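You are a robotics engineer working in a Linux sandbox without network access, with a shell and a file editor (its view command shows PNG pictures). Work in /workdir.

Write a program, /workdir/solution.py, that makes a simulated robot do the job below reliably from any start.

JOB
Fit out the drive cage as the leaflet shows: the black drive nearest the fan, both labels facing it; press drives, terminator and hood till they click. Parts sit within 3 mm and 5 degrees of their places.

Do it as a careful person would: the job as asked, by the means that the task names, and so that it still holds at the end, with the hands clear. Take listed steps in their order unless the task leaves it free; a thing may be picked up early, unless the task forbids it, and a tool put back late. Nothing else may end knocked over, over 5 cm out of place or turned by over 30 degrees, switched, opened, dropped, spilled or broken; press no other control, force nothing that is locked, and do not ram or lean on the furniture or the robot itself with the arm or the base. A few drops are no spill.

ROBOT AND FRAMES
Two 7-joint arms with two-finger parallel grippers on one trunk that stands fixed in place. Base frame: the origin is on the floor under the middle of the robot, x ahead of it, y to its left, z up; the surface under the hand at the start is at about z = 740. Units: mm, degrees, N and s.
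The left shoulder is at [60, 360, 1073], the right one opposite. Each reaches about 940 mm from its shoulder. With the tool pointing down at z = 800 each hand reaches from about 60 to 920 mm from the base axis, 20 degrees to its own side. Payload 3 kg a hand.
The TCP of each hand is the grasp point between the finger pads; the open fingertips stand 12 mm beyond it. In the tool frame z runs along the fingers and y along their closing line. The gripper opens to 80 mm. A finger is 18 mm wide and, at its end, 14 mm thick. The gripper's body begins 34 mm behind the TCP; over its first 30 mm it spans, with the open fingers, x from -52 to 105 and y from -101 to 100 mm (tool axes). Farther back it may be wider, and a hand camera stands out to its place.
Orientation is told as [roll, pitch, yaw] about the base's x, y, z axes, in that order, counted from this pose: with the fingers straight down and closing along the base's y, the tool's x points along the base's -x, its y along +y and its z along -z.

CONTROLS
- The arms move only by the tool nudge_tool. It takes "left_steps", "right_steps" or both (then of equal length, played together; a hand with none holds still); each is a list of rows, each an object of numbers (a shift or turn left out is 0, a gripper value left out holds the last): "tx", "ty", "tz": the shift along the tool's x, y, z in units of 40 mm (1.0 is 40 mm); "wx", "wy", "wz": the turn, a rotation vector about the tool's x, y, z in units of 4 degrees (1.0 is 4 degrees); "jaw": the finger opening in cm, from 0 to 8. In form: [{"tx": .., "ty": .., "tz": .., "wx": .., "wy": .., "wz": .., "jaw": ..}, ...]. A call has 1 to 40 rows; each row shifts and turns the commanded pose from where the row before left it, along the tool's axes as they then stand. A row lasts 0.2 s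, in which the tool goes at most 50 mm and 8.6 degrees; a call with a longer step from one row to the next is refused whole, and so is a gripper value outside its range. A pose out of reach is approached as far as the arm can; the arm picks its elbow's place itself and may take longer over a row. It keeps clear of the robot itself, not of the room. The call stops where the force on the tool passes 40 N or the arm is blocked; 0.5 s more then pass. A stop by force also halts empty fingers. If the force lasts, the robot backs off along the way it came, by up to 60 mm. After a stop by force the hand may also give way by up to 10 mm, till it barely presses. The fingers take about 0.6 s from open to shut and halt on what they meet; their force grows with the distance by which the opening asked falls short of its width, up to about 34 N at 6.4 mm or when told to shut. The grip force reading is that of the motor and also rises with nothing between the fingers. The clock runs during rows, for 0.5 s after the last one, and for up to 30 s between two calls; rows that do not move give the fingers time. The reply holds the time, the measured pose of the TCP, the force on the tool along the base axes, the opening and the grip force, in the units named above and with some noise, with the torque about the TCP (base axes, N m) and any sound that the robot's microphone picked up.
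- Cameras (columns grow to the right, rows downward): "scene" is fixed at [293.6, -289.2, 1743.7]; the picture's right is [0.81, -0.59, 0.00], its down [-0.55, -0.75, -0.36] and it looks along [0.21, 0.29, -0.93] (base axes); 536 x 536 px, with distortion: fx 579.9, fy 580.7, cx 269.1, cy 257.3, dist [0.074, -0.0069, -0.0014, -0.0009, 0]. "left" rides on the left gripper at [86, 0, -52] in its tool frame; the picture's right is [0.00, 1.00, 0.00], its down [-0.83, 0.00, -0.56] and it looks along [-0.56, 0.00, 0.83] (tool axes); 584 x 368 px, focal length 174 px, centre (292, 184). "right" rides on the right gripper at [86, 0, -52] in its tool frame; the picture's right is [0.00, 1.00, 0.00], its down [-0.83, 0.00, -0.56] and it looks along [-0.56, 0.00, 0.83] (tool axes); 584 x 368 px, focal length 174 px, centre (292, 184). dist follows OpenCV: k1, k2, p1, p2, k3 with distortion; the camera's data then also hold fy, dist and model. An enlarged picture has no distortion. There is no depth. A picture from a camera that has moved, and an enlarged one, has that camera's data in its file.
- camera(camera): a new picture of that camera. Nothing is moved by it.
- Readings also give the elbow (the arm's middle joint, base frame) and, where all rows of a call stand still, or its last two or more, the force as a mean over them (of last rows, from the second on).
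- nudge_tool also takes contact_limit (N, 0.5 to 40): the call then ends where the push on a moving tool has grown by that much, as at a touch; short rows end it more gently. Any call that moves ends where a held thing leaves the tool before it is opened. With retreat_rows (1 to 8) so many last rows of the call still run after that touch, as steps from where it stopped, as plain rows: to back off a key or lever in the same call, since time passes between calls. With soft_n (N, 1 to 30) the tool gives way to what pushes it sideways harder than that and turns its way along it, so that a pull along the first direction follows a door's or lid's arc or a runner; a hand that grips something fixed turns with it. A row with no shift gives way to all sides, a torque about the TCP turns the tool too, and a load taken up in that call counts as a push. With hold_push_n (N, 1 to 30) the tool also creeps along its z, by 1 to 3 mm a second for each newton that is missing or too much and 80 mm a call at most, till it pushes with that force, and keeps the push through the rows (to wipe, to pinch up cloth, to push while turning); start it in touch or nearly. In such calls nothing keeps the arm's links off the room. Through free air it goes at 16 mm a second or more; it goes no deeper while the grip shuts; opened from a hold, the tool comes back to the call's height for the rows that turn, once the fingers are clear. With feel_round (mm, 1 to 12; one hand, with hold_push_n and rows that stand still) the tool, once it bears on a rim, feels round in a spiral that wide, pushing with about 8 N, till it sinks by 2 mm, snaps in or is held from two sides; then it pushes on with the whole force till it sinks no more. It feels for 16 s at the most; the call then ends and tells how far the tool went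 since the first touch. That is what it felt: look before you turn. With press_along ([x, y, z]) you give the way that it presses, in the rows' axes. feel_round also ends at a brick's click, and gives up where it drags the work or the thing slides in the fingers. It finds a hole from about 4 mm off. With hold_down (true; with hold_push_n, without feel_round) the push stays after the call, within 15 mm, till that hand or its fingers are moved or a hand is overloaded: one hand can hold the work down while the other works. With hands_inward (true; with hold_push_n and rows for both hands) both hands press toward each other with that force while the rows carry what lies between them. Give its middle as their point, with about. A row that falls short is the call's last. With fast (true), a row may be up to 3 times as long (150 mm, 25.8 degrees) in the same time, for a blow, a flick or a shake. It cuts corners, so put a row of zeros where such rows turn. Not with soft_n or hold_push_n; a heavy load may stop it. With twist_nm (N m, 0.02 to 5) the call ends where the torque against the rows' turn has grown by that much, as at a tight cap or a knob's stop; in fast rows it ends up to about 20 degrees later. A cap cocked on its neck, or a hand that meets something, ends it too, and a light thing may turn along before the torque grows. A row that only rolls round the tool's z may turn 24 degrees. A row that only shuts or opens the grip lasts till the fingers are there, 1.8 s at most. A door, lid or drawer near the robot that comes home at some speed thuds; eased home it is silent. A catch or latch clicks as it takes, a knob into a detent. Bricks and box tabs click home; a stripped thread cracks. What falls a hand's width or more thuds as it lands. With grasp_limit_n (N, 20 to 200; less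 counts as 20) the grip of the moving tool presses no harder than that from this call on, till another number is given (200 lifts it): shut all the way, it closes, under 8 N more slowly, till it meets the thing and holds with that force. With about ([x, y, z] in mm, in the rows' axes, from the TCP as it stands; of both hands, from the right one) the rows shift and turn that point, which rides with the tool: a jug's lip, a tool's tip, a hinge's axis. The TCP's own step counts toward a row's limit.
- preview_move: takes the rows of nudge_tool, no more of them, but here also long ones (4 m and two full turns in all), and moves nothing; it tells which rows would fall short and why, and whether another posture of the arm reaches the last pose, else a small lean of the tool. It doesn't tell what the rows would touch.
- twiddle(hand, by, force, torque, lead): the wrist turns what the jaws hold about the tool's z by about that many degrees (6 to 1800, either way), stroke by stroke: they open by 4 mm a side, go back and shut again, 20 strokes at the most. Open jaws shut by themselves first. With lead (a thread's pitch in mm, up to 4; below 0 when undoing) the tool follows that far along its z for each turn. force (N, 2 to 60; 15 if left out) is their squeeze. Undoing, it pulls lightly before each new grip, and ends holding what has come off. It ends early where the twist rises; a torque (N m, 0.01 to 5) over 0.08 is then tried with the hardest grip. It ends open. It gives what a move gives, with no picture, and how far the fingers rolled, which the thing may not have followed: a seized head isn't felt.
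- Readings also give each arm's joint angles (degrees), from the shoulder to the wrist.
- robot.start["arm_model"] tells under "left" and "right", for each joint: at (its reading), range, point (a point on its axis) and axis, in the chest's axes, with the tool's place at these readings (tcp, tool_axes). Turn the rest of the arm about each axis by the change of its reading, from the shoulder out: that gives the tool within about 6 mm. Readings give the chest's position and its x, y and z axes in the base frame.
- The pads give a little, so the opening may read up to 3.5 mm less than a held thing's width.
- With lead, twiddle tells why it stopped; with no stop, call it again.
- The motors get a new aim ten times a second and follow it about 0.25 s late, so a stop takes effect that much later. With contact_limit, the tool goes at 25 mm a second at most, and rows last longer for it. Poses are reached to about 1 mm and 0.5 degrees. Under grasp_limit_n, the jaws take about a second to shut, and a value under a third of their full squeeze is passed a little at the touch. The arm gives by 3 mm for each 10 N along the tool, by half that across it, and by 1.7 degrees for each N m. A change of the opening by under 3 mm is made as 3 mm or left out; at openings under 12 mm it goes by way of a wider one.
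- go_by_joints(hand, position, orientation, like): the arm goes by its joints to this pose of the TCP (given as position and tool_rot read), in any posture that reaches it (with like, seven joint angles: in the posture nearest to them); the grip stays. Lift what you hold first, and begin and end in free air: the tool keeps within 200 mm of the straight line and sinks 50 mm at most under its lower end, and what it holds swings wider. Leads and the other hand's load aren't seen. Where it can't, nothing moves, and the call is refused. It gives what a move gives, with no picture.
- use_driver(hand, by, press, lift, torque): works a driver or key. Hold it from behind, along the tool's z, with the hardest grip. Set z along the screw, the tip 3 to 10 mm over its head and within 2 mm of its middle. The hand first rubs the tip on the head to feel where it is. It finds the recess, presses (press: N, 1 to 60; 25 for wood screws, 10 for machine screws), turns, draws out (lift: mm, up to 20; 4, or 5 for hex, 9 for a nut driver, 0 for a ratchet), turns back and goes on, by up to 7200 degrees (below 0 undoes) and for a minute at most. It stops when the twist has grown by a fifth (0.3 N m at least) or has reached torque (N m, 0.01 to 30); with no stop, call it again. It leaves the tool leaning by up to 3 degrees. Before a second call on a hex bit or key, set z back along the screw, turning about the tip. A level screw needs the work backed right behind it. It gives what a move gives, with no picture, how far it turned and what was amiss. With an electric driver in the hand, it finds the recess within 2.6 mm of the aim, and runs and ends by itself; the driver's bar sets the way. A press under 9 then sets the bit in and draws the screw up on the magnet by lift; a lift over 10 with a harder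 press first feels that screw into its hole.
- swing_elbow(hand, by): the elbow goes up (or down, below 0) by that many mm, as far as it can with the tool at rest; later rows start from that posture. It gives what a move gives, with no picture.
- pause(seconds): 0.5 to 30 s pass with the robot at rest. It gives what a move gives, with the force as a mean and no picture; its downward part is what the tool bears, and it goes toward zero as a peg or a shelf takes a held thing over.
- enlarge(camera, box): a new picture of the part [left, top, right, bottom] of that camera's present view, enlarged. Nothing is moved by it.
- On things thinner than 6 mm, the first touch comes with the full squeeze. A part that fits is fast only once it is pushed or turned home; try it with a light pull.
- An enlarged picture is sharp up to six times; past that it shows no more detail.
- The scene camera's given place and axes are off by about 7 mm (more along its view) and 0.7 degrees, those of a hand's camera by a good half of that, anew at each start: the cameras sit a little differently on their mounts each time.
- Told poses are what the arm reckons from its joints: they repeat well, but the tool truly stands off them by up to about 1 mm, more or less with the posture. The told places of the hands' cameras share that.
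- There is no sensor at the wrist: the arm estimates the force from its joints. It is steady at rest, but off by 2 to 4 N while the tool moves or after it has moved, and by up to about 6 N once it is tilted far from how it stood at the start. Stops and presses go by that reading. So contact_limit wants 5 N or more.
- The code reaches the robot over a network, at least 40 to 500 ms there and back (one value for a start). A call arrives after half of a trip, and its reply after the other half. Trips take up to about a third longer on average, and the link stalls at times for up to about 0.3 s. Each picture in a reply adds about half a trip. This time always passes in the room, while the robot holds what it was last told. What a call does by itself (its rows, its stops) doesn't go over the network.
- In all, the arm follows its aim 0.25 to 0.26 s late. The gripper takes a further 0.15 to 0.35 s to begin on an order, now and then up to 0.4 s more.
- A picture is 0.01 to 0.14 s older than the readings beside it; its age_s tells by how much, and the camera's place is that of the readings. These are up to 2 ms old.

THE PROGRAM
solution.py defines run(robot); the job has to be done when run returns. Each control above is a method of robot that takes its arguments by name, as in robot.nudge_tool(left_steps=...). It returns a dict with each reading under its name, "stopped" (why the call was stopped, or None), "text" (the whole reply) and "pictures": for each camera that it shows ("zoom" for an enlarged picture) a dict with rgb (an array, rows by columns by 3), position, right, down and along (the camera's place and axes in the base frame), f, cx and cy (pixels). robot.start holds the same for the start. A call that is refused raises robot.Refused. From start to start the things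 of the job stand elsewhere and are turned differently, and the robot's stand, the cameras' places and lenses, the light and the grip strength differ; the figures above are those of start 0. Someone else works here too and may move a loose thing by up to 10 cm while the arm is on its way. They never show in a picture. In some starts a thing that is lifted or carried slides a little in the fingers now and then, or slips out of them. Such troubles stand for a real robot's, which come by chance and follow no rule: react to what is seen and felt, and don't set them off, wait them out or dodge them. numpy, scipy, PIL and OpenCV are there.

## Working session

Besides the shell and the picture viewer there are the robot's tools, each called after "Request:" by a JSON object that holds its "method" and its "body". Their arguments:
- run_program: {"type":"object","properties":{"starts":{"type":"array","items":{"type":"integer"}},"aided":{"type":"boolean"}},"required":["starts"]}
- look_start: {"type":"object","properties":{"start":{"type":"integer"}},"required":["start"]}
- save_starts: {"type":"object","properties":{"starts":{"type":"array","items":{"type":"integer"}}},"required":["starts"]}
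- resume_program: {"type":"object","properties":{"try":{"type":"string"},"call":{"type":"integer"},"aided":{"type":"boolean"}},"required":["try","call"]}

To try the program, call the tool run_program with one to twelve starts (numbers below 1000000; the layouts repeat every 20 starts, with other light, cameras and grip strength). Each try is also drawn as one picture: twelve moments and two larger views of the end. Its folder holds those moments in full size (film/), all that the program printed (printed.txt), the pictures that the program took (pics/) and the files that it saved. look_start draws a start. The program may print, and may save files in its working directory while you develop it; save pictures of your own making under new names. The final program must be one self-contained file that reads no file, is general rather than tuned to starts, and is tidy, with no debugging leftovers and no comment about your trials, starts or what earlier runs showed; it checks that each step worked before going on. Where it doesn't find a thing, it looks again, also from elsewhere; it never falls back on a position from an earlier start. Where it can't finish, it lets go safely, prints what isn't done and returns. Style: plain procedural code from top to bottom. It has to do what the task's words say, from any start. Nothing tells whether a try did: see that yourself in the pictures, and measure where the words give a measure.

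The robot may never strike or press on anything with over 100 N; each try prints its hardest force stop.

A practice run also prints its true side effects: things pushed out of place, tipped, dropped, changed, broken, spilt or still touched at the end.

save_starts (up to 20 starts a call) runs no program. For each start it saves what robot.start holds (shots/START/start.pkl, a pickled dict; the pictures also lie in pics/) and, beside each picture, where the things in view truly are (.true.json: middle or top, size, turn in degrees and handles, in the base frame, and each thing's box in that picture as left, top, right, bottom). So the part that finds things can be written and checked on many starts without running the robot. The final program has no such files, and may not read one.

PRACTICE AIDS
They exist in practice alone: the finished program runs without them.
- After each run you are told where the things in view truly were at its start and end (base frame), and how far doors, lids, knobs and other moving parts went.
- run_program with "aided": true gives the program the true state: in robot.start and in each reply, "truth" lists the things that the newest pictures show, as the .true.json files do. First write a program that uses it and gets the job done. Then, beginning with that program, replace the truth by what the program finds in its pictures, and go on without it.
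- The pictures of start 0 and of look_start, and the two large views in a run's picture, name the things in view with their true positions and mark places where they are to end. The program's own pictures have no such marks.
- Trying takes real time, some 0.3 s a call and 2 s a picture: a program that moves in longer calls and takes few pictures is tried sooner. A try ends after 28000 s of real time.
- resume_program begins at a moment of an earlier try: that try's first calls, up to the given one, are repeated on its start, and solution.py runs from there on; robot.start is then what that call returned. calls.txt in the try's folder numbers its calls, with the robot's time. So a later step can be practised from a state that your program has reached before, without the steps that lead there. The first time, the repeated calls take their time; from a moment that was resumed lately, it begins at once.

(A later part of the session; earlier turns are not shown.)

```bash
cd /workdir && ls && wc -l p*.py && for f in p1_shapes p2_* p3_* p4_* p5_job; do :; done; for f in p[1-5]*.py; do cmp $f bak_c11b/$f && echo same $f; done; cat build.py f.sh
```

```text
CANDS
__pycache__
bak020
bak_c10a
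bak_c10b
bak_c11a
bak_c11b
bak_c6a
bak_c7a
bak_c8a
build.py
c1.py
c2.py
c3.py
c4.py
c5.py
c6.py
c7.py
crop.py
d1.py
d2.py
d3.py
d4.py
d5.py
d6.py
debug.py
dev.py
dg.py
e.py
e1.py
e10.py
e11.py
e12.py
e2.py
e3.py
e9.py
ed.py
f.sh
fit1.py
fit2.py
fit3.py
fit4.py
found_a.pkl
found_b.pkl
geo.py
hooks.py
lg.py
loc.py
lost.pkl
lost.py
main.py
mm.sh
models.py
mont.py
mv.py
o1.txt
o2.txt
old_main.py
ov.py
p1_shapes.py
p2_vision.py
p3_motion.py
p4_plan.py
p5_job.py
pics
q1.py
q2.py
q3.py
r1.py
r2.py
refit.py
rk.py
rp.py
runs
shots
solution.py
sp.py
st.py
start0
t.py
t2.py
t3.py
t4.py
t5.py
t6.py
tp.py
tp2.py
tp3.py
tp4.py
tr.py
truth.py
tv.py
tv2.py
tv3.py
tv4.py
v
vis.py
w1.py
w2.py
w3.py
x1.pkl
x2.pkl
x3.pkl
x4.pkl
x_a.py
x_b.py
x_c.py
x_d.py
x_e.py
x_f.py
x_g.py
x_h.py
x_i.py
  260 p1_shapes.py
  282 p2_vision.py
  264 p3_motion.py
  511 p4_plan.py
  336 p5_job.py
 1653 total
same p1_shapes.py
same p2_vision.py
same p3_motion.py
same p4_plan.py
same p5_job.py
import sys
src=''.join(open(f'/workdir/{f}').read() for f in('p1_shapes.py','p2_vision.py','p3_motion.py','p4_plan.py','p5_job.py'))
open('/workdir/main.py','w').write(src)
open('/workdir/solution.py','w').write(src+(open('/workdir/debug.py').read() if sys.argv[1]=='dev' else ''))
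compile(open('/workdir/solution.py').read(),'solution.py','exec')
f () 
{ 
    awk -F'[][ ]+' -v a=$2 -v b=$3 '$2>=a && $2<=b' runs/$1/log.txt | grep -v "fit#.*\(ranked\|base_st\)\|ranked\|inspect" | sed 's/array//g; s/  */ /g' | cut -c1-${4:-300}
}
```

```bash
cd /workdir && cat p5_job.py
```

```text
# ------------------------------------------------------------------------------------------------ job

RAILS = [f"rail {number}" for number in (1, 2, 3, 4)]
RAIL_SEATS = [frame((x, y, 20), (0, 0, 180 * (x > 0))) for x in (-51.1, 51.1) for y in (-25, 25)]
SEATS = {"silver drive": frame((0, 25, 20)), "black drive": frame((0, -25, 20)), "fan": frame((0, -67.45, 44.7)),
         "filter": frame((0, -86.8, 44.7)), "terminator": frame((108.2, -87, 23.4)), "hood": frame((0, 0, 136.8))}
RISE = {"rail": 125, "silver drive": 146, "black drive": 146, "fan": 101, "filter": 101, "terminator": 7, "hood": 31}
CLICKS = ("silver drive", "black drive", "terminator", "hood")


def rise(name, base):
    """How far above its seat a part is clear of the seat's mouth."""
    return RISE[kind(name)] if base == "cage" else min(RISE[kind(name)], 38)


def hover(name, way, gap):
    """The tool's pose at this distance before it takes a part."""
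    return raised(WORLD[name] @ way["before"], gap, way_out(WORLD[name] @ way["before"]))


def approach(name, way):
    """Bring open fingers round a part, looking at it on the way."""
    hand, home, up = way["hand"], BASE[name], way_out(WORLD[name] @ way["before"])
    travel(hand, hover(name, way, 45), way["opening"])
    if home and not base_stands(home, look(hand, outline(home, WORLD[home]))):
        find_again(hand, home)
        raise Trouble(f"the {home} has moved")
    if tool(hand)[2, 3] > hover(name, way, 45)[2, 3] + 20:
        check_part(hand, name)
        descend(hand, hover(name, way, 45))
    check_part(hand, name)
    move(hand, hover(name, way, 26))
    settle(hand, hover(name, way, 26), (0, 0, 0))
    if creep(hand, -26 - way["deeper"], 8, up) or way["deeper"]:
        if (tool(hand) - hover(name, way, 0))[:3, 3] @ up > 3:
            raise Trouble(f"the fingers met something beside the {name}")
        move(hand, raised(tool(hand), 1.3, up))


def pick(name, way, goal):
    """Take a part and lift it a little."""
    approach(name, way)
    hand, grasp, up = way["hand"], hover(name, way, 0), way_up(name, way)
    grip = twist(untwist(inv(tool(hand)) @ grasp) * (1, 0, 1, 0, 1, 0)) @ inv(way["after"])
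    width = jaws(hand, 0)
    if not max(way["width"] - 4.5, 1.5) < width < way["opening"] - PLAY + 3:
        jaws(hand, way["opening"])
        raise Trouble(f"the fingers missed the {name}")
    ARMS[hand].update(held=name, grip=grip, taken=grip, width=min(width, way["width"]), goal=goal,
                      origin=inv(pose_of(BASE[name])) @ WORLD.pop(name), grasp=inv(pose_of(BASE[name])) @ tool(hand))
    if creep(hand, 45, 15, up):
        creep(hand, (grasp - tool(hand))[:3, 3] @ up, 15, up)
        release(hand, BASE[name])
        if name in CLICKS and gap_between(name, WORLD[name], WORLD["cage"] @ SEATS[name]) < 3:
            CLICKED.add(name)
        raise Trouble(f"the {name} does not come free")


def measure(hand, base, seat):
    """Find the held part and the thing that is to take it in one picture; tells whether that thing has stayed."""
    arm = ARMS[hand]
    name, part = arm["held"], tool(hand) @ arm["taken"]
    mouth = outline(name, WORLD[base] @ seat if base else part)
    picture = look(hand, np.r_[outline(name, part), mouth + (25, 25, 0), mouth - (25, 25, 0)])
    axes = frame(tool(hand)[:3, 3], (0, 0, heading(tool(hand))))
    spreads = [(.8, 1.2, .5, .3, .5, .5), (.8, 1.2, 8, .3, .5, .5), (3, 1.2, 6, .3, 4, .5)]
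    if not BASE[name]:
        spreads = [(1.5, 1.2, 1.5, .7, 1.5, .7), (3, 1.5, 6, 3, 4, 4), (5, 3, 6, 8, 8, 12)]
    seen, share = refine(name, part, picture, spreads, axes)
    if share < FAIR:
        raise Trouble(f"the {name} does not show in the hand")
    arm["grip"] = inv(tool(hand)) @ seen
    if gap_between(name, seen, part) > 4:
        arm["taken"] = arm["grip"]
    in_sight = (np.abs(project(picture, mouth[::2]) / picture["size"] - .5) < .5).all(1).any()
    return not (base and in_sight) or base_stands(base, picture)


def has_room(hand, pose):
    """Whether a pose that has been corrected by what was seen is still fit for the arm and the hand."""
    return 285 < posture(hand, pose)[2] < 712 and clearance(hand, pose, round(ARMS[hand]["width"]), WORLD) > -10


def align(hand, base, seat):
    """Bring the held part to just above the mouth of its seat."""
    arm = ARMS[hand]
    name, over = arm["held"], raised(seat, rise(arm["held"], base) + 6)
    searched = False
    for _ in range(6):
        if not measure(hand, base, seat) and not searched:
            find_again(hand, base)
            searched = True
            travel(hand, WORLD[base] @ over @ inv(arm["grip"]))
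            continue
        goal = WORLD[base] @ over @ inv(arm["grip"])
        if not (has_room(hand, goal) and has_room(hand, WORLD[base] @ seat @ inv(arm["grip"]))):
            raise Trouble(f"the {name}'s place is out of reach")
        miss = np.linalg.norm(((goal - tool(hand)) @ arm["grip"])[:3, 3])
        if tool(hand)[2, 3] > goal[2, 3] + 4:
            descend(hand, goal)
        elif np.abs(untwist(inv(goal) @ tool(hand))[3:]).max() > .6 or miss > 4:
            move(hand, goal)
        settle(hand, goal, arm["grip"][:3, 3])
        if miss < 3:
            return
    raise Trouble(f"the {name} could not be lined up")


def height_left(hand, base, seat):
    return (tool(hand) @ ARMS[hand]["grip"] - WORLD[base] @ seat)[2, 3]


def touched_lightly():
    """Whether the last move ended at the light push that it was asked to feel for."""
    return "as was asked" in str(NOW["stopped"])


def sink(hand, base, seat):
    """Lower the held part as far as it goes; once it is in the mouth, a light catch gets another push."""
    for limit in (7, 8, 11):
        touched = creep(hand, -height_left(hand, base, seat) - 9, limit)
        if not (touched_lightly() and 7 < height_left(hand, base, seat) < rise(ARMS[hand]["held"], base) - 22):
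            break
    return height_left(hand, base, seat) if touched else np.inf


def press(hand, clicks, rest):
    """Press the held part straight down, harder and harder, and ease off again; tells whether it has clicked."""
    for force in (13, 18, 22, 26, 29, 32, 34, 34, 34):
        if NOW["clicks"] == clicks:
            bear(hand, rest + (0, 0, force))
    if NOW["clicks"] > clicks:
        CLICKED.add(ARMS[hand]["held"])
    for force in (18, 4, 2):
        bear(hand, rest + (0, 0, force))
    return NOW["clicks"] > clicks


def insert(hand, base, seat):
    """Put the held part into its seat, trying again a little aside where it catches."""
    arm, clicks = ARMS[hand], NOW["clicks"]
    name = arm["held"]
    latches = name in CLICKS and base == "cage"
    travel(hand, WORLD[base] @ seat @ inv(arm["grip"]))
    for offset in ((0, 0), (0, 0), (1, 0), (-1, 0), (0, 1), (0, -1)):
        align(hand, base, seat @ frame((*offset, 0)))
        top, rest = arm["aim"], np.array(NOW[hand + "_force"])
        height = sink(hand, base, seat)
        if (height < 9 and press(hand, clicks, rest)) if latches else height < 3.5:
            return
        if creep(hand, top[2, 3] - arm["aim"][2, 3], 14) and latches and height_left(hand, base, seat) < 2:
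            CLICKED.add(name)
            return
    raise Trouble(f"the {name} does not go home")


def bring_over(hand, goal):
    travel(hand, goal)
    move(hand, raised(goal, max(ARMS[hand]["aim"][2, 3] - goal[2, 3], 0)), 15)


def lower(hand, height):
    """Lower the hand to about this height, until its load rests; a light touch high up gets another push."""
    rest = np.array(NOW[hand + "_force"])
    for limit in (7, 9):
        creep(hand, min(height - ARMS[hand]["aim"][2, 3], 0) - 15, limit)
        if not (touched_lightly() and tool(hand)[2, 3] > height + 15):
            break
    bear(hand, rest + (0, 0, 1.5))


def lay(hand, place):
    """Put the held part on the table, allowing for how it sits in the fingers if the hand has room for that."""
    planned = place @ inv(ARMS[hand]["grip"])
    travel(hand, planned)
    measure(hand, None, place)
    corrected = place @ inv(ARMS[hand]["grip"])
    goal = corrected if has_room(hand, corrected) else planned
    bring_over(hand, goal)
    lower(hand, goal[2, 3])


def release(hand, base):
    arm = ARMS[hand]
    name, arm["held"] = arm["held"], None
    WORLD[name], BASE[name] = tool(hand) @ arm["grip"], base
    jaws(hand, NOW[hand + "_width"] + PLAY)
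    upright = abs(WORLD[name][2, 2]) > .75
    move(hand, raised(arm["aim"], 45) if upright else raised(arm["aim"], -60, arm["aim"][:3, 2]), 10)


def seated(hand, name, seat, enough=FAIR):
    """Whether a part that has been let go is seen in its seat, from here or from a second standpoint."""
    for yaw in (None, -30, 30):
        top = outline(name, WORLD["cage"] @ seat)[1::2]
        if yaw is not None:
            travel(hand, viewpoint(hand, top.mean(0), 200, yaw))
        picture = look(hand, np.r_[top + (30, 30, 10), top - (30, 30, 40)])
        if not base_stands("cage", picture):
            find_again(hand, "cage")
            continue
        place = WORLD["cage"] @ seat
        seen, share = refine(name, place, picture, [(.5, .5, .7, .2, .2, .7), (1.5, 1.5, 5, 1, 1, 2)])
        if share > enough and gap_between(name, seen, place) < 3:
            WORLD[name], BASE[name] = standing(WORLD["cage"]) @ seat, "cage"
            return True
    return False


def dropped_in(name, seat):
    """Whether a part that was lost above its seat has come to sit in it."""
    place = WORLD["cage"] @ seat
    hand = min(ARMS, key=lambda hand: np.linalg.norm((tool(hand) - place)[:3, 3]))
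    above = np.linalg.norm((last_seen(name) - place)[:2, 3]) < 12
    return above and seated(hand, name, seat, PLAIN)


def put_back(hand):
    """Return the held part to its pocket, or else set it down where it was taken."""
    arm = ARMS[hand]
    name = arm["held"]
    if name in CLICKED:
        release(hand, "cage")
    elif BASE[name] and attempt(insert, hand, BASE[name], arm["origin"]):
        release(hand, None)  # as a loose part, it gets a close look before the next try
    elif arm["held"]:
        grasp = pose_of(BASE[name]) @ arm["grasp"]
        attempt(bring_over, hand, grasp)
        if arm["held"]:
            lower(hand, grasp[2, 3])
            release(hand, None)


def next_leg(name, goal):
    """The next way and stop for a part: the goal, else a pocket, else the table, standing or first lying on it."""
    _, way, stop = route(name, WORLD[name], goal, [pockets(name)])
    if not way:
        stands = clearings(name, [(0, 0, 0)], 35) if shape_of(name)["high"][2] < 120 else []  # tall parts would topple
        beds = [clearings(name, [rest, -rest], 55) for rest in np.array([(0, 90, 0), (90, 0, 0)])]
        _, way, stop = route(name, WORLD[name], goal, [pockets(name), stands, *beds])
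    return way, stop


def drag(name):
    """Draw a loose part that no hand can take out into the open, with the shut fingertips pressed on it."""
    hand, pose, shift = next(drags(name) if not BASE[name] else iter(()), (None, None, None))
    if not hand:
        raise Trouble(f"no arm can bring the {name} to its place")
    travel(hand, pose, 0)
    descend(hand, raised(pose, 12))
    creep(hand, -24, 6)
    follow(hand, line(hand, ARMS[hand]["aim"], frame(shift) @ ARMS[hand]["aim"], 4), hold_push_n=6, soft_n=10)
    ARMS[hand]["aim"] = tool(hand)
    WORLD[name] = frame((tool(hand) - pose)[:3, 3] * (1, 1, 0)) @ WORLD[name]
    move(hand, raised(tool(hand), 45), 10)


def install(name, seat):
    """Bring a part to its seat in the cage, in one leg or several."""
    for _ in range(6):
        if name in CLICKED:
            WORLD[name], BASE[name] = WORLD["cage"] @ seat, "cage"
            return
        if not BASE[name]:
            if name not in CLICKS and dropped_in(name, seat):
                return
            seek(name)
        if name == "hood":
            seat = min((seat, seat @ HALF_TURN), key=lambda pose: cost_of(name, WORLD[name], WORLD["cage"] @ pose))
        way, target = next_leg(name, ("cage", seat))
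        if not way:
            drag(name)
            raise Trouble(f"the {name} lay where no hand could take it")
        base, stop = target
        pick(name, way, pose_of(base) @ stop)
        if base:
            insert(way["hand"], base, stop)
        else:
            lay(way["hand"], stop)
        release(way["hand"], base)
        WORLD[name] = pose_of(base) @ stop
        if base == "cage" and (seated(way["hand"], name, seat) or name in CLICKED):
            return
        if base == "cage":
            BASE[name] = None
            break
    raise Trouble(f"the {name} does not sit in its place")


def survey(hand, holder):
    """Find the cage, calibrate the hand's camera on it, and find the holder on that side."""
    WORLD["cage"] = discover(hand, "cage", (650, 0), {})
    calibrate(hand)
    take_stock(hand, holder, WORLD["cage"][:2, 3] + (-20, 280 * ARMS[hand]["side"]))
    if hand == "right":
        NOW["wall"] = WORLD[holder][1, 3] - 340
    else:
        NOW["back"] = max(np.mean([WORLD[holder][0, 3] for holder in STOCK]) + 200,
                          outline("cage", WORLD["cage"])[:, 0].max() + 40)  # the leaflet leans back from this x


def empty_hands():
    """Put back what the hands hold; tells whether they are empty."""
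    for hand in 2 * list(ARMS):
        if ARMS[hand]["held"]:
            attempt(put_back, hand)
    return not any(arm["held"] for arm in ARMS.values())


def fit_out(to_do):
    """Install the listed parts in their order and strike them off; a troublesome rail waits for the other rails."""
    for hand, arm in ARMS.items():
        move(hand, raised(arm["aim"], max(parking(hand)[2, 3] - arm["aim"][2, 3], 0)))
    for hand, holder in (("right", "drive holder"), ("left", "rail holder")):
        if not any(attempt(survey, hand, holder) for _ in range(4)):
            return
    costs = np.array([[cost_of(name, WORLD[name], WORLD["cage"] @ seat) for seat in RAIL_SEATS] for name in RAILS])
    seats = {RAILS[i]: RAIL_SEATS[j] for i, j in zip(*linear_sum_assignment((costs + 1) ** 2))} | SEATS
    troubles = dict.fromkeys(to_do, 0)
    while empty_hands() and to_do and max(troubles.values()) < 10:
        name = min((name for name in to_do if kind(name) == kind(to_do[0])), key=lambda name: troubles[name] // 2)
        if attempt(install, name, seats[name]):
            to_do.remove(name)
        else:
            troubles[name] += 1


def run(robot):
    wake(robot)
    to_do = RAILS + list(SEATS)
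    attempt(fit_out, to_do)
    for hand in ARMS:
        attempt(park, hand)
    print(f"Not done: {', '.join(to_do)}." if to_do else "The cage is fitted out.")
```

```bash
cd /workdir && cp bak_c11b/solution.py solution.py && cat p2_vision.py
```

```text
# --------------------------------------------------------------------------------------------- vision


def tint(colours):
    return np.log((colours[..., ::2] + 14) / (colours[..., 1:2] + 14))


def prepare(shot, pose, screen):
    """A picture with its gradients. `screen` lists the shapes, with poses, that ride in front of the camera."""
    image = cv2.GaussianBlur(shot["rgb"].astype(np.float32), (0, 0), .8)
    slopes = [cv2.Sobel(image, -1, *axis, scale=1 / 8) for axis in ((1, 0), (0, 1))]
    grain = np.percentile(np.sqrt((slopes[0] ** 2 + slopes[1] ** 2).mean(2)), 35)
    faint = .008 * cv2.GaussianBlur(image.mean(2), (0, 0), 2) + 1.7 * np.float32(grain) + .1
    return dict(rgb=shot["rgb"], slopes=slopes, faint=faint, tint=tint(image), pose=pose, screen=screen, f=shot["f"],
                centre=np.array([shot["cx"], shot["cy"]]) - .5, size=np.array(shot["rgb"].shape[1::-1]))


def project(picture, points):
    local = carry(inv(picture["pose"]), points)
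    return picture["centre"] + picture["f"] * local[..., :2] / np.maximum(local[..., 2:], 1)


def rays_through(picture, pixels):
    return unit(np.c_[(pixels - picture["centre"]) / picture["f"], np.ones(len(pixels))]) @ picture["pose"][:3, :3].T


def sample(image, pixels):
    return cv2.remap(image, pixels.astype(np.float32), None, cv2.INTER_LINEAR, borderMode=cv2.BORDER_CONSTANT)


def cast(scene, origin, rays):
    """How far each ray goes into the scene, and the colour and normal of the face that it meets."""
    depth, face = np.full(len(rays), np.inf), np.full((len(rays), 6), np.nan)
    for shape, pose in scene:
        middle = carry(pose, middle_of(shape)) - origin
        radius = np.linalg.norm(shape["high"] - shape["low"]) / 2
        near = np.flatnonzero(np.linalg.norm(np.cross(rays, middle), axis=1) < radius)
        normals = shape["normals"] @ pose[:3, :3].T
        gap = (shape["offsets"] + normals @ (pose[:3, 3] - origin)).astype(np.float32)
        slope = (normals @ rays[near].T + 1e-9).astype(np.float32)
        length = gap[:, :, None] / slope
        entries = np.where(slope < 0, length, 0)
        enter, leave = entries.max(1), np.where(slope < 0, np.inf, length).min(1)
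        enter[(enter > leave) | (enter <= 0)] = np.inf
        hit = np.flatnonzero(enter.min(0) < depth[near])
        first = enter[:, hit].argmin(0)
        depth[near[hit]] = enter[first, hit]
        face[near[hit]] = np.c_[shape["colours"][first], normals[first, entries[first, :, hit].argmax(1)]]
    return depth, face


def edges_in(picture, shape, pose, scene):
    """The edge points that should show: place, pixel, normal in the picture, the colours on both sides, weight."""
    eye, scene = picture["pose"][:3, 3], scene + picture["screen"] + [(shape, pose)]
    points, along = carry(pose, shape["points"]), shape["along"] @ pose[:3, :3].T
    pixels = project(picture, points)
    tangent = project(picture, points + along) - pixels
    span = np.linalg.norm(points - eye, axis=1)
    square = np.minimum(np.linalg.norm(tangent, axis=1) * span / picture["f"], 1)
    keep = np.flatnonzero((np.abs(pixels - picture["size"] / 2) < picture["size"] / 2 - 4).all(1) & (square > .1))
    keep = keep[np.linspace(0, len(keep) - 1, min(len(keep), 2200)).astype(int)]
    keep = keep[cast(scene, eye, unit(points[keep] - eye))[0] > span[keep] - .3]
    normal = unit(tangent[keep]) @ [[0, 1], [-1, 0]]
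    beside = (pixels[keep] + np.multiply.outer((-2, -.3, .3, 2), normal)).reshape(-1, 2)
    faces = cast(scene, eye, rays_through(picture, beside))[1].reshape(4, len(keep), 6)
    change = (np.abs(np.diff(np.log(faces[..., :3] + 14), axis=0)).mean(2)
              + .2 * np.linalg.norm(np.diff(faces[..., 3:], axis=0), axis=2))
    own, crowd = np.nan_to_num(change[1], nan=.5) + .03, np.nan_to_num(change[::2]).sum(0)
    weight = square[keep] * np.clip(own / .5, .3, 1) * own / (own + 2 * crowd)
    return points[keep], pixels[keep], normal, faces[::3, :, :3], weight


def matches(picture, pixels, normal, colours, reach):
    """The clearest fitting edges of the picture across each point: their offsets in pixels and their strengths."""
    offsets = np.arange(-reach, reach + 1.)
    tangent = normal @ [[0, 1], [-1, 0]]
    spots = pixels[:, None] + offsets[:, None] * normal[:, None]
    gx, gy = (sum(sample(s, spots + k * tangent[:, None]) for k in (-1.5, 0, 1.5)) / 3 for s in picture["slopes"])
    across, along = (gx * v[:, :1, None] + gy * v[:, 1:, None] for v in (normal, tangent))
    size = np.sqrt((across ** 2).mean(2))
    clear = np.maximum(size - 1.5 * np.sqrt((along ** 2).mean(2)), 0) ** 2
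    strength = clear / (clear + sample(picture["faint"], spots) ** 2 + 1e-6)
    step = np.nan_to_num((colours[1] - colours[0]) / (colours.mean((0, 2))[:, None] + 14))
    agree = (unit(across) * unit(step)[:, None]).sum(2)
    strength *= 1 - np.clip(np.linalg.norm(step, axis=1, keepdims=True) - .7, 0, .7) * np.clip(.3 - agree, 0, 1)
    for side, wanted in zip((-2.5, 2.5), tint(colours)):
        miss = np.linalg.norm(sample(picture["tint"], spots + side * normal[:, None]) - wanted[:, None], axis=2)
        allowed = .3 + .3 * np.linalg.norm(wanted, axis=1, keepdims=True)
        strength *= .3 + .7 / (1 + np.nan_to_num(miss / allowed) ** 6)
    before, peak, after = size[:, :-2], size[:, 1:-1], size[:, 2:]
    strength = strength[:, 1:-1] * (peak > before) * (peak >= after)
    place = offsets[1:-1] + np.clip((after - before) / np.maximum(4 * peak - 2 * after - 2 * before, 1e-9), -.5, .5)
    best = np.argsort(-strength, axis=1)[:, :6]
    return np.take_along_axis(place, best, 1), np.take_along_axis(strength, best, 1)


def fit(shape, guess, pictures, scene, spread, axes=None):
    """Lay the shape's edges on those of the pictures; gives the pose and the share of edges found.

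    `spread` is the doubt about the guess, as three shifts and three turns in the frame `axes`.
    """
    if axes is None:
        axes = guess @ frame(middle_of(shape))
    spread, total, share = np.array(spread, float), np.zeros(6), 0
    for scale in (1, .2, .05):
        moved = [axes @ twist(total + nudge) @ inv(axes) for nudge in np.r_[np.zeros((1, 6)), np.diag(spread) / 100]]
        parts = []
        for picture in pictures:
            points, pixels, normal, colours, weight = edges_in(picture, shape, moved[0] @ guess, scene)
            if len(points):
                rate = np.stack([((project(picture, carry(m @ inv(moved[0]), points)) - pixels) * normal).sum(1) * 100
                                 for m in moved[1:]], 1)
                reach = int(np.clip(2.5 * scale * np.linalg.norm(rate, axis=1).max(), 7, 70))
                places, strengths = matches(picture, pixels, normal, colours, reach)
                grain = np.maximum(.3 * picture["f"] / np.linalg.norm(points - picture["pose"][:3, 3], axis=1), 1)
                parts.append((rate / grain[:, None], weight, places / grain[:, None], strengths))
        if sum(part[1].sum() for part in parts) < 6:
            return guess, 0
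        change, share = best_change(*map(np.concatenate, zip(*parts)), total / spread, scale)
        total += change * spread
    return axes @ twist(total) @ inv(axes) @ guess, share / np.mean([picture["clarity"] for picture in pictures])


def best_change(rate, weight, places, strengths, gone, scale):
    """The change of pose, in units of its doubt, that puts most points on edges: drawn by lot, then refined."""
    def agreement(changes, width, rows=slice(None)):
        miss = places[rows] - (changes @ rate[rows].T)[:, :, None]
        return strengths[rows] * np.exp(-.5 * (miss / width) ** 2), miss

    def share(changes, width, rows=slice(None)):
        return agreement(changes, width, rows)[0].max(2) @ weight[rows] / weight[rows].sum()

    # Points that alone pin down some direction count for more than those of a long edge.
    leverage = (rate @ inv((rate.T * weight) @ rate / weight.sum() + np.eye(6) / 20) * rate).sum(1)
    weight = weight * np.sqrt(leverage + .5)
    width = max(1.5, .18 * scale * np.linalg.norm(rate, axis=1).mean())
    changes = np.zeros((1, 6))
    if scale > .1:
        drawn = np.random.default_rng(0).normal(size=(int(2000 * scale), 6)) * scale
        merit = share(drawn, width, slice(None, None, 1 + len(rate) // 200))
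        changes = np.r_[changes, drawn[np.argsort(-merit)[:int(4 + 16 * scale)]]]
    for width in np.r_[np.geomspace(width, 1, 8), .9, .9]:
        pull, miss = agreement(changes, width)
        trust = pull * (weight * 120 / weight.sum() / width ** 2)[:, None] / (pull.sum(2, keepdims=True) + .2)
        normal = (rate.T * trust.sum(2)[:, None]) @ rate + np.eye(6)
        changes += np.linalg.solve(normal, ((trust * miss).sum(2) @ rate - changes - gone)[:, :, None])[:, :, 0]
    shares = share(changes, 1.2)
    best = np.argmax(shares - .003 * ((changes + gone) ** 2).sum(1))
    return changes[best], shares[best]


def search(shape, height, picture, around, radius, count):
    """Likely poses of an upright shape with its origin at this height, by its level edges as seen from above."""
    above = np.array([0, 0, 1e4])
    span = np.linalg.norm(shape["points"] - above, axis=1)
    top = np.flatnonzero((cast([(shape, np.eye(4))], above, unit(shape["points"] - above))[0] > span - 3)
                         & (np.abs(shape["along"][:, 2]) < .01))
    top = top[np.linspace(0, len(top) - 1, min(len(top), 200)).astype(int)]
    points, lengthwise = shape["points"][top], np.abs(shape["along"][top, 0]) > .5
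    extent = np.linalg.norm(points[:, :2], axis=1).max()
    cell = np.clip(extent / 55, 1.2, 2.5)
    inner, rim = int(radius / cell), int(extent / cell) + 2
    grid = np.stack(np.meshgrid(*[np.arange(-inner - rim, inner + rim + 1) * cell] * 2), 2) + around[:2]
    levels = np.round(points[:, 2] / 3).astype(int)
    layers = {}
    for level in set(levels):
        spots = project(picture, np.dstack([grid, np.full(grid.shape[:2], height + 3. * level)]))
        gx, gy = (sample(s, spots) for s in picture["slopes"])
        dx, dy = (gx * d[..., :1] + gy * d[..., 1:] for d in np.gradient(spots, axis=(1, 0)))
        turn, power = ((dx + 1j * dy) ** 2).sum(2), (gx ** 2 + gy ** 2).mean(2)
        clear = power / (power + 4 * sample(picture["faint"], spots) ** 2 + 1e-6)
        layers[level] = (clear * turn / (np.abs(turn) + 1e-12)).astype(np.complex64)
    found = []
    for yaw in np.arange(0, 360, 3):
        score, answers = np.zeros((2 * inner + 1,) * 2, np.float32), {}
        for level, layer in layers.items():
            aligned = (layer * np.complex64(np.exp(-2j * np.radians(yaw)))).real
            for flag in (False, True):
                answer = np.maximum(-aligned if flag else aligned, 0)
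                answers[level, flag] = cv2.dilate(answer * answer * answer, np.ones((3, 3)))
        shifts = np.round(carry(frame(angles=(0, 0, yaw)), points)[:, :2] / cell).astype(int) + rim
        for (x, y), level, flag in zip(shifts, levels, lengthwise):
            score += answers[level, flag][y:y + len(score), x:x + len(score)]
        score = cv2.GaussianBlur(score, (0, 0), .8)
        for y, x in np.argwhere((score == cv2.dilate(score, np.ones((9, 9)))) & (score > .6 * score.max())):
            found.append((score[y, x], yaw, *grid[y + rim, x + rim]))
    poses = []
    for _, yaw, x, y in sorted(found, reverse=True):
        if all(np.hypot(*(pose[:2, 3] - (x, y))) > 10 or abs(wrap(heading(pose) - yaw)) > 15 for pose in poses):
            poses.append(frame((x, y, height), (0, 0, yaw)))
        if len(poses) == count:
            break
    return poses


def likeness(picture, colours, scene):
    """At half size: how much more each pixel looks like each colour than like the known scene; the scene's depth."""
    image = np.log(cv2.resize(picture["rgb"].astype(np.float32), None, None, .5, .5, cv2.INTER_AREA) + 14)
    rays = rays_through(picture, np.argwhere(image[..., 0])[:, ::-1] * 2 + .5)
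    hits = [cast(scene + picture["screen"], picture["pose"][:3, 3], some) for some in np.array_split(rays, 8)]
    depth, face = (np.concatenate(part).reshape(*image.shape[:2], -1) for part in zip(*hits))
    bare = np.isinf(depth[..., 0])
    face[bare] = (*GREY, 0, 0, 1)
    image -= np.median(image[bare], 0) - np.log(np.add(GREY, 14))

    def odds(colour, shade):
        vivid = np.log(colour + 14).std(-1)
        misses = [image - np.log(colour + 14 + glare * vivid[..., None]) for glare in (0, 200)]
        return np.exp(-.5 * np.min([((miss.mean(2) - shade) / .35) ** 2 + (miss.std(2) / (doubt + .025)) ** 2
                                    for miss, doubt in zip(misses, (.2 * vivid, .12 * vivid))], 0))

    known, maps = odds(face[..., :3], .55 * face[..., 5] - .5) + .05, []
    for colour in colours:
        expected = cv2.dilate((face[..., :3] == colour).all(2).astype(np.uint8), np.ones((3, 3)))
        maps.append(np.minimum(.6 - known / (odds(colour, -.1) + known), 1 - expected))
    return np.array(maps), depth[..., 0]


def skin(shape):
    """Points spread over a shape's faces, counted from its middle, with their colours and normals."""
    size, samples = shape["high"] - shape["low"], []
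    for way in np.r_[np.eye(3), -np.eye(3)]:
        rays = unit(size * LOT.uniform(-.5, .5, (int(70 / abs(size @ way) / (1 / size).sum()) + 3, 3)) - 3e3 * way)
        depth, face = cast([(shape, np.eye(4))], middle_of(shape) + 3e3 * way, rays)
        met = np.isfinite(depth)
        samples.append(np.c_[3e3 * way + rays[met] * depth[met, None], face[met]])
    return np.split(np.concatenate(samples), 3, axis=1)


def locate(shape, pictures, scene, around, radius, count):
    """Likely poses of a shape that may lie anyhow: those at which it covers blots of its colours in all pictures."""
    half = (shape["high"] - shape["low"]) / 2
    points, colours, normals = skin(shape)
    colours, paint, counts = np.unique(colours, axis=0, return_inverse=True, return_counts=True)
    ring = np.array([p for p in itertools.product((-1, -.6, 0, .6, 1), repeat=3) if (np.abs(p) == 1).sum() == 2])
    ring = ring * half + np.trunc(ring) * 5
    views = [(picture, *likeness(picture, colours, scene)) for picture in pictures]

    def read(picture, maps, depth, spots, layer=0):
        x, y = np.moveaxis(np.round(project(picture, spots) / 2 - .25).astype(int), -1, 0)
        inside = (x >= 0) & (y >= 0) & (x < depth.shape[1]) & (y < depth.shape[0])
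        x, y, span = x * inside, y * inside, np.linalg.norm(spots - picture["pose"][:3, 3], axis=-1)
        return maps[layer, y, x] * inside * (depth[y, x] > span - 3)

    def merit(states):
        axes = Rotation.from_rotvec(states[:, 3:]).as_matrix()
        spots, beside = (local @ axes.transpose(0, 2, 1) + states[:, None, :3] for local in (points, ring))
        astray = np.abs(states[:, :2] - around[:2]).max(1) - radius
        total = -np.maximum(TABLE - 1 - spots[..., 2].min(1), astray).clip(0) / 10
        for picture, maps, depth in views:
            eye = (picture["pose"][:3, 3] - states[:, None, :3]) @ axes
            facing = np.maximum(unit(eye[:, 0]) @ normals.T, 0)
            ends = [(side * half - eye) / (ring - eye) for side in (-1, 1)]
            outside = np.minimum(*ends).max(2) > np.maximum(*ends).min(2)
            total += (read(picture, maps, depth, spots, paint.ravel()) * facing).sum(1) / 50
            total -= (read(picture, np.maximum(maps.max(0), 0)[None], depth, beside) * outside).sum(1) / 40
        return total

    cloud, odds = LOT.uniform((-radius, -radius, 0), (radius, radius, 200), (300000, 3)) + (*around[:2], TABLE), 0
    for picture, maps, depth in views:
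        blots = cv2.blur(maps[counts > len(points) / 8].max(0), (3, 3))
        too_wide = np.ones([int(np.median(half) * picture["f"] / 250) + 6] * 2)
        odds += read(picture, (blots - cv2.morphologyEx(blots, cv2.MORPH_OPEN, too_wide).clip(0))[None], depth, cloud)
    odds = odds.clip(0) ** 3 + 1e-9
    middles = LOT.choice(cloud, 1500, p=odds / odds.sum())
    states = np.c_[middles, Rotation.from_quat(LOT.normal(size=(1500, 4))).as_rotvec()]
    merits = merit(states)
    for step in np.geomspace(18, 1.5, 90):
        change = LOT.normal(size=states.shape) * LOT.uniform(0, 1.2 * step, (len(states), 1))
        turns = Rotation.from_rotvec(change[:, 3:] * 1.3 / np.linalg.norm(half)) * Rotation.from_rotvec(states[:, 3:])
        tried = np.c_[states[:, :3] + change[:, :3], turns.as_rotvec()]
        scores = merit(tried)
        states, merits = np.where((scores > merits)[:, None], tried, states), np.maximum(scores, merits)
        keep = np.argsort(-merits)[:int(len(merits) * .97) + 3]
        states, merits = states[keep], merits[keep]
    best = []
    for state in states:
        if len(best) < count and all(np.linalg.norm((state - other)[:3]) > 15 for other in best):
            best.append(state)
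    return [twist(np.r_[state[:3], np.degrees(state[3:])]) @ frame(-middle_of(shape)) for state in best]
```

```bash
cd /workdir && cat p3_motion.py
```

```text
# --------------------------------------------------------------------------------------------- motion

NOW = {}  # the robot and its latest readings
ARMS = {"left": dict(side=1), "right": dict(side=-1)}
OTHER = {"left": "right", "right": "left"}
WORLD = {}  # the pose of each thing that is not in a hand
BASE = {}  # for each part, the holder or cage that it stands on; None if it lies loose
HINTS = {}  # for a part that has slipped out, the poses at which it may have come to rest
CLICKED = set()


class Trouble(Exception):
    """A step did not go as planned."""


def attempt(step, *arguments):
    """Do a step and tell whether it worked."""
    try:
        step(*arguments)
    except Trouble as trouble:
        print(f"Trouble: {trouble}.")
        return False
    return True


def call(control, **arguments):
    try:
        reply = getattr(NOW["robot"], control)(**arguments)
    except NOW["robot"].Refused as refusal:
        raise Trouble(f"{control} was refused: {refusal}") from refusal
    NOW.update(reply)
    NOW["clicks"] += any(sound in str(reply.get("heard")) for sound in ("snap", "click"))
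    return reply


def tool(hand):
    return frame(NOW[hand + "_position"], NOW[hand + "_tool_rot"]) @ DOWN


def pose_of(base):
    return WORLD[base] if base else np.eye(4)


def camera_pose(shot):
    pose = frame(shot["position"])
    pose[:3, :3] = Rotation.from_matrix(np.transpose([shot["right"], shot["down"], shot["along"]])).as_matrix()
    return pose


def wake(robot):
    NOW.update(robot.start, robot=robot, clicks=0)
    for notes in (WORLD, BASE, HINTS, CLICKED):
        notes.clear()
    for hand, arm in ARMS.items():
        shot = robot.start["pictures"][hand]
        shoulder = NOW["chest position"] + np.dot(robot.start["arm_model"][hand]["point"][0], NOW["chest axes"])
        ground = np.median(shot["rgb"], (0, 1)) + 1  # mostly the grey table, so it tells the camera's colour cast
        arm.update(aim=tool(hand), shoulder=shoulder, camera=inv(tool(hand)) @ camera_pose(shot), mount=np.eye(4),
                   lens={key: shot[key] for key in ("f", "cx", "cy")}, size=np.array(shot["rgb"].shape[1::-1]),
                   balance=np.float32((1.02, 1, .94) * (ground[1] / ground)), clarity=.8, held=None)
    NOW["wall"] = ARMS["right"]["shoulder"][1] - 190  # the y beyond which the room is not taken to be free


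def posture(hand, pose):
    """The arm at this tool pose, elbow up: elbow, wrist, the span from shoulder to wrist and the wrist's angles."""
    shoulder, (x, y, axis, tcp) = ARMS[hand]["shoulder"], np.moveaxis(pose[..., :3, :], -1, 0)
    forearm = unit(tcp - shoulder)
    for _ in range(4):
        out = unit(forearm - axis * dot(forearm, axis))
        wrist = tcp - 207 * axis - 88 * out
        way = unit(wrist - shoulder)
        span, up = dot(wrist - shoulder, way), unit((0, 0, 1) - way * way[..., 2:])
        near = (span ** 2 + 326.6 ** 2 - 392.8 ** 2) / (2 * span)
        elbow = shoulder + near * way + np.sqrt(np.maximum(326.6 ** 2 - near ** 2, 0)) * up
        forearm = unit(wrist - elbow - 82 * up)
    roll, bend = np.arccos(np.clip([dot(unit(np.cross(forearm, axis)), np.cross(up, way)), dot(forearm, axis)], -1, 1))
    turn = -ARMS[hand]["side"] * np.arctan2(dot(out, y), -dot(out, x))
    return elbow, wrist, span[..., 0], np.degrees([roll, bend, turn])[..., 0]


def within_reach(hand, pose, span=706):
    """The pose, drawn level towards the shoulder as far as the arm needs."""
    for _ in range(3):
        inward = unit((ARMS[hand]["shoulder"] - pose[:3, 3]) * (1, 1, 0))
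        pose = frame(inward * max(posture(hand, pose)[2] - span, 0)) @ pose
    return pose


def stance(hand, pose):
    """Position, roll, pitch and yaw, with the yaw counted within the wrist's range."""
    roll, pitch, yaw = Rotation.from_matrix((pose @ DOWN)[:3, :3]).as_euler("xyz", degrees=True)
    x, y, _ = pose[:3, 3] - ARMS[hand]["shoulder"]
    middle = np.degrees(np.arctan2(y, x)) - 45 * ARMS[hand]["side"]
    return np.r_[pose[:3, 3], roll, pitch, middle + wrap(yaw - middle)]


def line(hand, start, goal, step=40, eased=True):
    """Poses one row apart from `start` to `goal`."""
    a, b = stance(hand, start), stance(hand, goal)
    rows = max(np.linalg.norm((b - a)[:3]) / step, np.abs(b - a)[3:].sum() / 7.5)
    count = int(rows) + (3 if eased and rows > .3 else 1)
    pace = np.minimum(np.minimum(np.arange(count) + 1, count - np.arange(count)), 3 if eased else 1) / 3
    return [frame(s[:3], s[3:]) @ DOWN for s in a + np.outer(np.cumsum(pace) / pace.sum(), b - a)]


def follow(hand, poses, jaw=None, **options):
    """Take the tool through poses that are one row apart; tells why it stopped, if it did."""
    arm = ARMS[hand]
    for first in range(0, len(poses), 40):
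        batch = poses[first:first + 40]
        steps = [untwist(inv(a) @ b) / (40, 40, 40, 4, 4, 4) for a, b in zip([arm["aim"]] + batch, batch)]
        rows = [dict(zip(("tx", "ty", "tz", "wx", "wy", "wz"), step.tolist())) for step in steps]
        if jaw is not None:
            rows[0]["jaw"] = min(jaw / 10, 8)
        stopped = call("nudge_tool", **{hand + "_steps": rows}, **options)["stopped"]
        arm["aim"] = tool(hand) if stopped else batch[-1]
        if arm["held"] and NOW[hand + "_width"] < arm["width"] - 2:
            name, arm["held"] = arm["held"], None
            WORLD[name], BASE[name] = pose_of(BASE[name]) @ arm["origin"], None
            HINTS[name] = [standing(tool(hand) @ arm["grip"], TABLE - shape_of(name)["low"][2]), arm["goal"]]
            raise Trouble(f"the {name} slipped out of the fingers")
        if stopped:
            return stopped
    return None


def glide(hand, poses, jaw=None):
    """A move through free air, which has to arrive; where it falls short, the rest is tried once more."""
    for _ in range(2):
        stopped = follow(hand, poses, jaw)
        miss = np.linalg.norm(untwist(inv(poses[-1]) @ tool(hand)).reshape(2, 3), axis=1)
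        if (miss > (2.5, 1.5)).any():
            ARMS[hand]["aim"] = tool(hand)
        if not stopped and (miss < (8, 4)).all():
            return
        if stopped or miss[0] > 30:
            break
        poses = line(hand, tool(hand), poses[-1])
    raise Trouble(f"the {hand} arm did not arrive ({stopped or 'out of reach'})")


def move(hand, goal, step=40, jaw=None):
    glide(hand, line(hand, ARMS[hand]["aim"], goal, step), jaw)


def creep(hand, by, limit, up=(0, 0, 1)):
    """A straight move up or down, slowest near both ends, that ends at a push of `limit`; tells whether it did."""
    start, way = ARMS[hand]["aim"], [0]
    while way[-1] < abs(by):
        way.append(min(way[-1] + (4.9 if 26 < way[-1] < abs(by) - 18 else 2.2), abs(by)))
    stopped = follow(hand, [raised(start, np.sign(by) * gone, up) for gone in way[1:]], contact_limit=limit)
    if "row's line" in str(stopped):
        ARMS[hand]["aim"] = raised(start, (tool(hand) - start)[:3, 3] @ up, up)
    return bool(stopped)


def descend(hand, goal):
    """Level to above the goal, then down to it; nothing may be in the way."""
    drop = max(ARMS[hand]["aim"][2, 3] - goal[2, 3], 0)
    move(hand, raised(goal, drop), 15)
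    if drop > 0 and creep(hand, -drop, 8):
        move(hand, raised(ARMS[hand]["aim"], 8))
        raise Trouble(f"the {hand} hand met something on its way down")


def settle(hand, goal, tip):
    """Bring the point `tip` of the tool frame onto its place at `goal`, by the running mean of the arm's misses."""
    for count in (1, 2, 3):
        miss = carry(goal, tip) - carry(tool(hand), tip)
        if np.linalg.norm(miss[:2]) < .4 and abs(miss[2]) < 1:
            return
        move(hand, frame(miss / max(count - .5, 1)) @ ARMS[hand]["aim"])


def bear(hand, force):
    """Shift the aim by as much as the arm gives, so that the force on the tool comes close to this one."""
    axes, aim = tool(hand)[:3, :3], ARMS[hand]["aim"]
    shift = axes @ ((NOW[hand + "_force"] - force) @ axes * (.13, .13, .29))
    follow(hand, [frame(shift * part) @ aim for part in (.5, 1, 1, 1, 1)])


def jaws(hand, opening):
    """Open or shut the fingers; gives their width, or 0 if the hand was pushed away meanwhile."""
    stopped = follow(hand, [ARMS[hand]["aim"]], opening)
    follow(hand, [ARMS[hand]["aim"]] * 2)
    return 0 if stopped else NOW[hand + "_width"]


def ceiling():
    """A height a little above all things."""
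    return max([outline(name, place)[:, 2].max() for name, place in WORLD.items()] + [TABLE + 165]) + 22


def aloft(pose, load=None):
    """The pose, raised so that the hand and its load (name and grip) pass over all things."""
    points = gripper(80)["points"] if load is None else np.r_[gripper(80)["points"], outline(*load)]
    return raised(pose, max(ceiling() - carry(pose, points)[:, 2].min(), 0))


def load_of(hand):
    return (ARMS[hand]["held"], ARMS[hand]["grip"]) if ARMS[hand]["held"] else None


def straighten(hand):
    """Turns of the hand draw the elbow aside; bring it back to the top, with the tool where it is."""
    joints, (x, y, _) = np.array(NOW[hand + "_joint angles"]), tool(hand)[:3, 3] - ARMS[hand]["shoulder"]
    if abs(joints[2]) > 15:
        joints[[0, 2]] = np.degrees(np.arctan2(y, x)), 0
        with contextlib.suppress(Trouble):
            call("go_by_joints", hand=hand, position=NOW[hand + "_position"], orientation=NOW[hand + "_tool_rot"],
                 like=joints.tolist())
        ARMS[hand]["aim"] = tool(hand)


def travel(hand, goal, jaw=None):
    """Up and across to above the goal, with the other arm out of the way. Empty fingers take the opening."""
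    start, load = ARMS[hand]["aim"], load_of(hand)
    if not np.allclose(goal, parking(hand)):
        park(OTHER[hand])
    up = within_reach(hand, aloft(start, load))
    path = [] if np.allclose(start, up, atol=.5) else line(hand, start, up)
    if not load:
        if path:
            glide(hand, path)
        straighten(hand)
        path = []
    for pose in line(hand, up, aloft(goal, load), 36):
        path += line(hand, ([ARMS[hand]["aim"]] + path)[-1], within_reach(hand, aloft(pose, load)), 48, False)
    glide(hand, path, None if load else jaw)
    if not load:
        straighten(hand)


def parking(hand):
    """The left hand waits out to its side, the right one short of the wall."""
    shoulder = ARMS[hand]["shoulder"]
    aside = 280 if hand == "left" else NOW["wall"] + 190 - shoulder[1]
    return frame(shoulder + (0, 0, 77), (0, 0, np.degrees(np.arcsin(aside / 480)))) @ frame((480, 0, 0)) @ DOWN


def park(hand):
    if np.linalg.norm((ARMS[hand]["aim"] - parking(hand))[:3, 3]) > 20:
        travel(hand, parking(hand))


def clearance(hand, pose, opening, things):
    """The least gap between the hand or forearm at this pose and the things or the bounds of the free room."""
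    body = gripper(opening)
    elbow, wrist = posture(hand, pose)[:2]
    forearm = wrist + np.outer(np.linspace(0, 1, 9), elbow - wrist)
    points = carry(pose, body["points"][::3])
    bounds = np.array([(0, 0, 1), (0, 1, 0), (-.81, 0, .58), (0, -.71, .71)])
    sides = (0, NOW["wall"], 0, WORLD["rail holder"][1, 3] + 400)
    limits = (bounds * [(NOW["back"], y, TABLE) for y in sides]).sum(1)
    gap = (np.minimum((carry(pose, body["points"]) @ bounds.T).min(0), (forearm @ bounds.T).min(0) - 65) - limits).min()
    for name, place in things.items():
        shape = shape_of(name)
        if gap > 0 and np.linalg.norm(place[:2, 3] - pose[:2, 3]) < 450:
            gap = min(gap, distance(shape, carry(inv(place), points)).min(),
                      distance(shape, carry(inv(place), forearm)).min() - 65,
                      distance(body, carry(inv(pose) @ place, shape["points"][::2])).min())
    return gap
```

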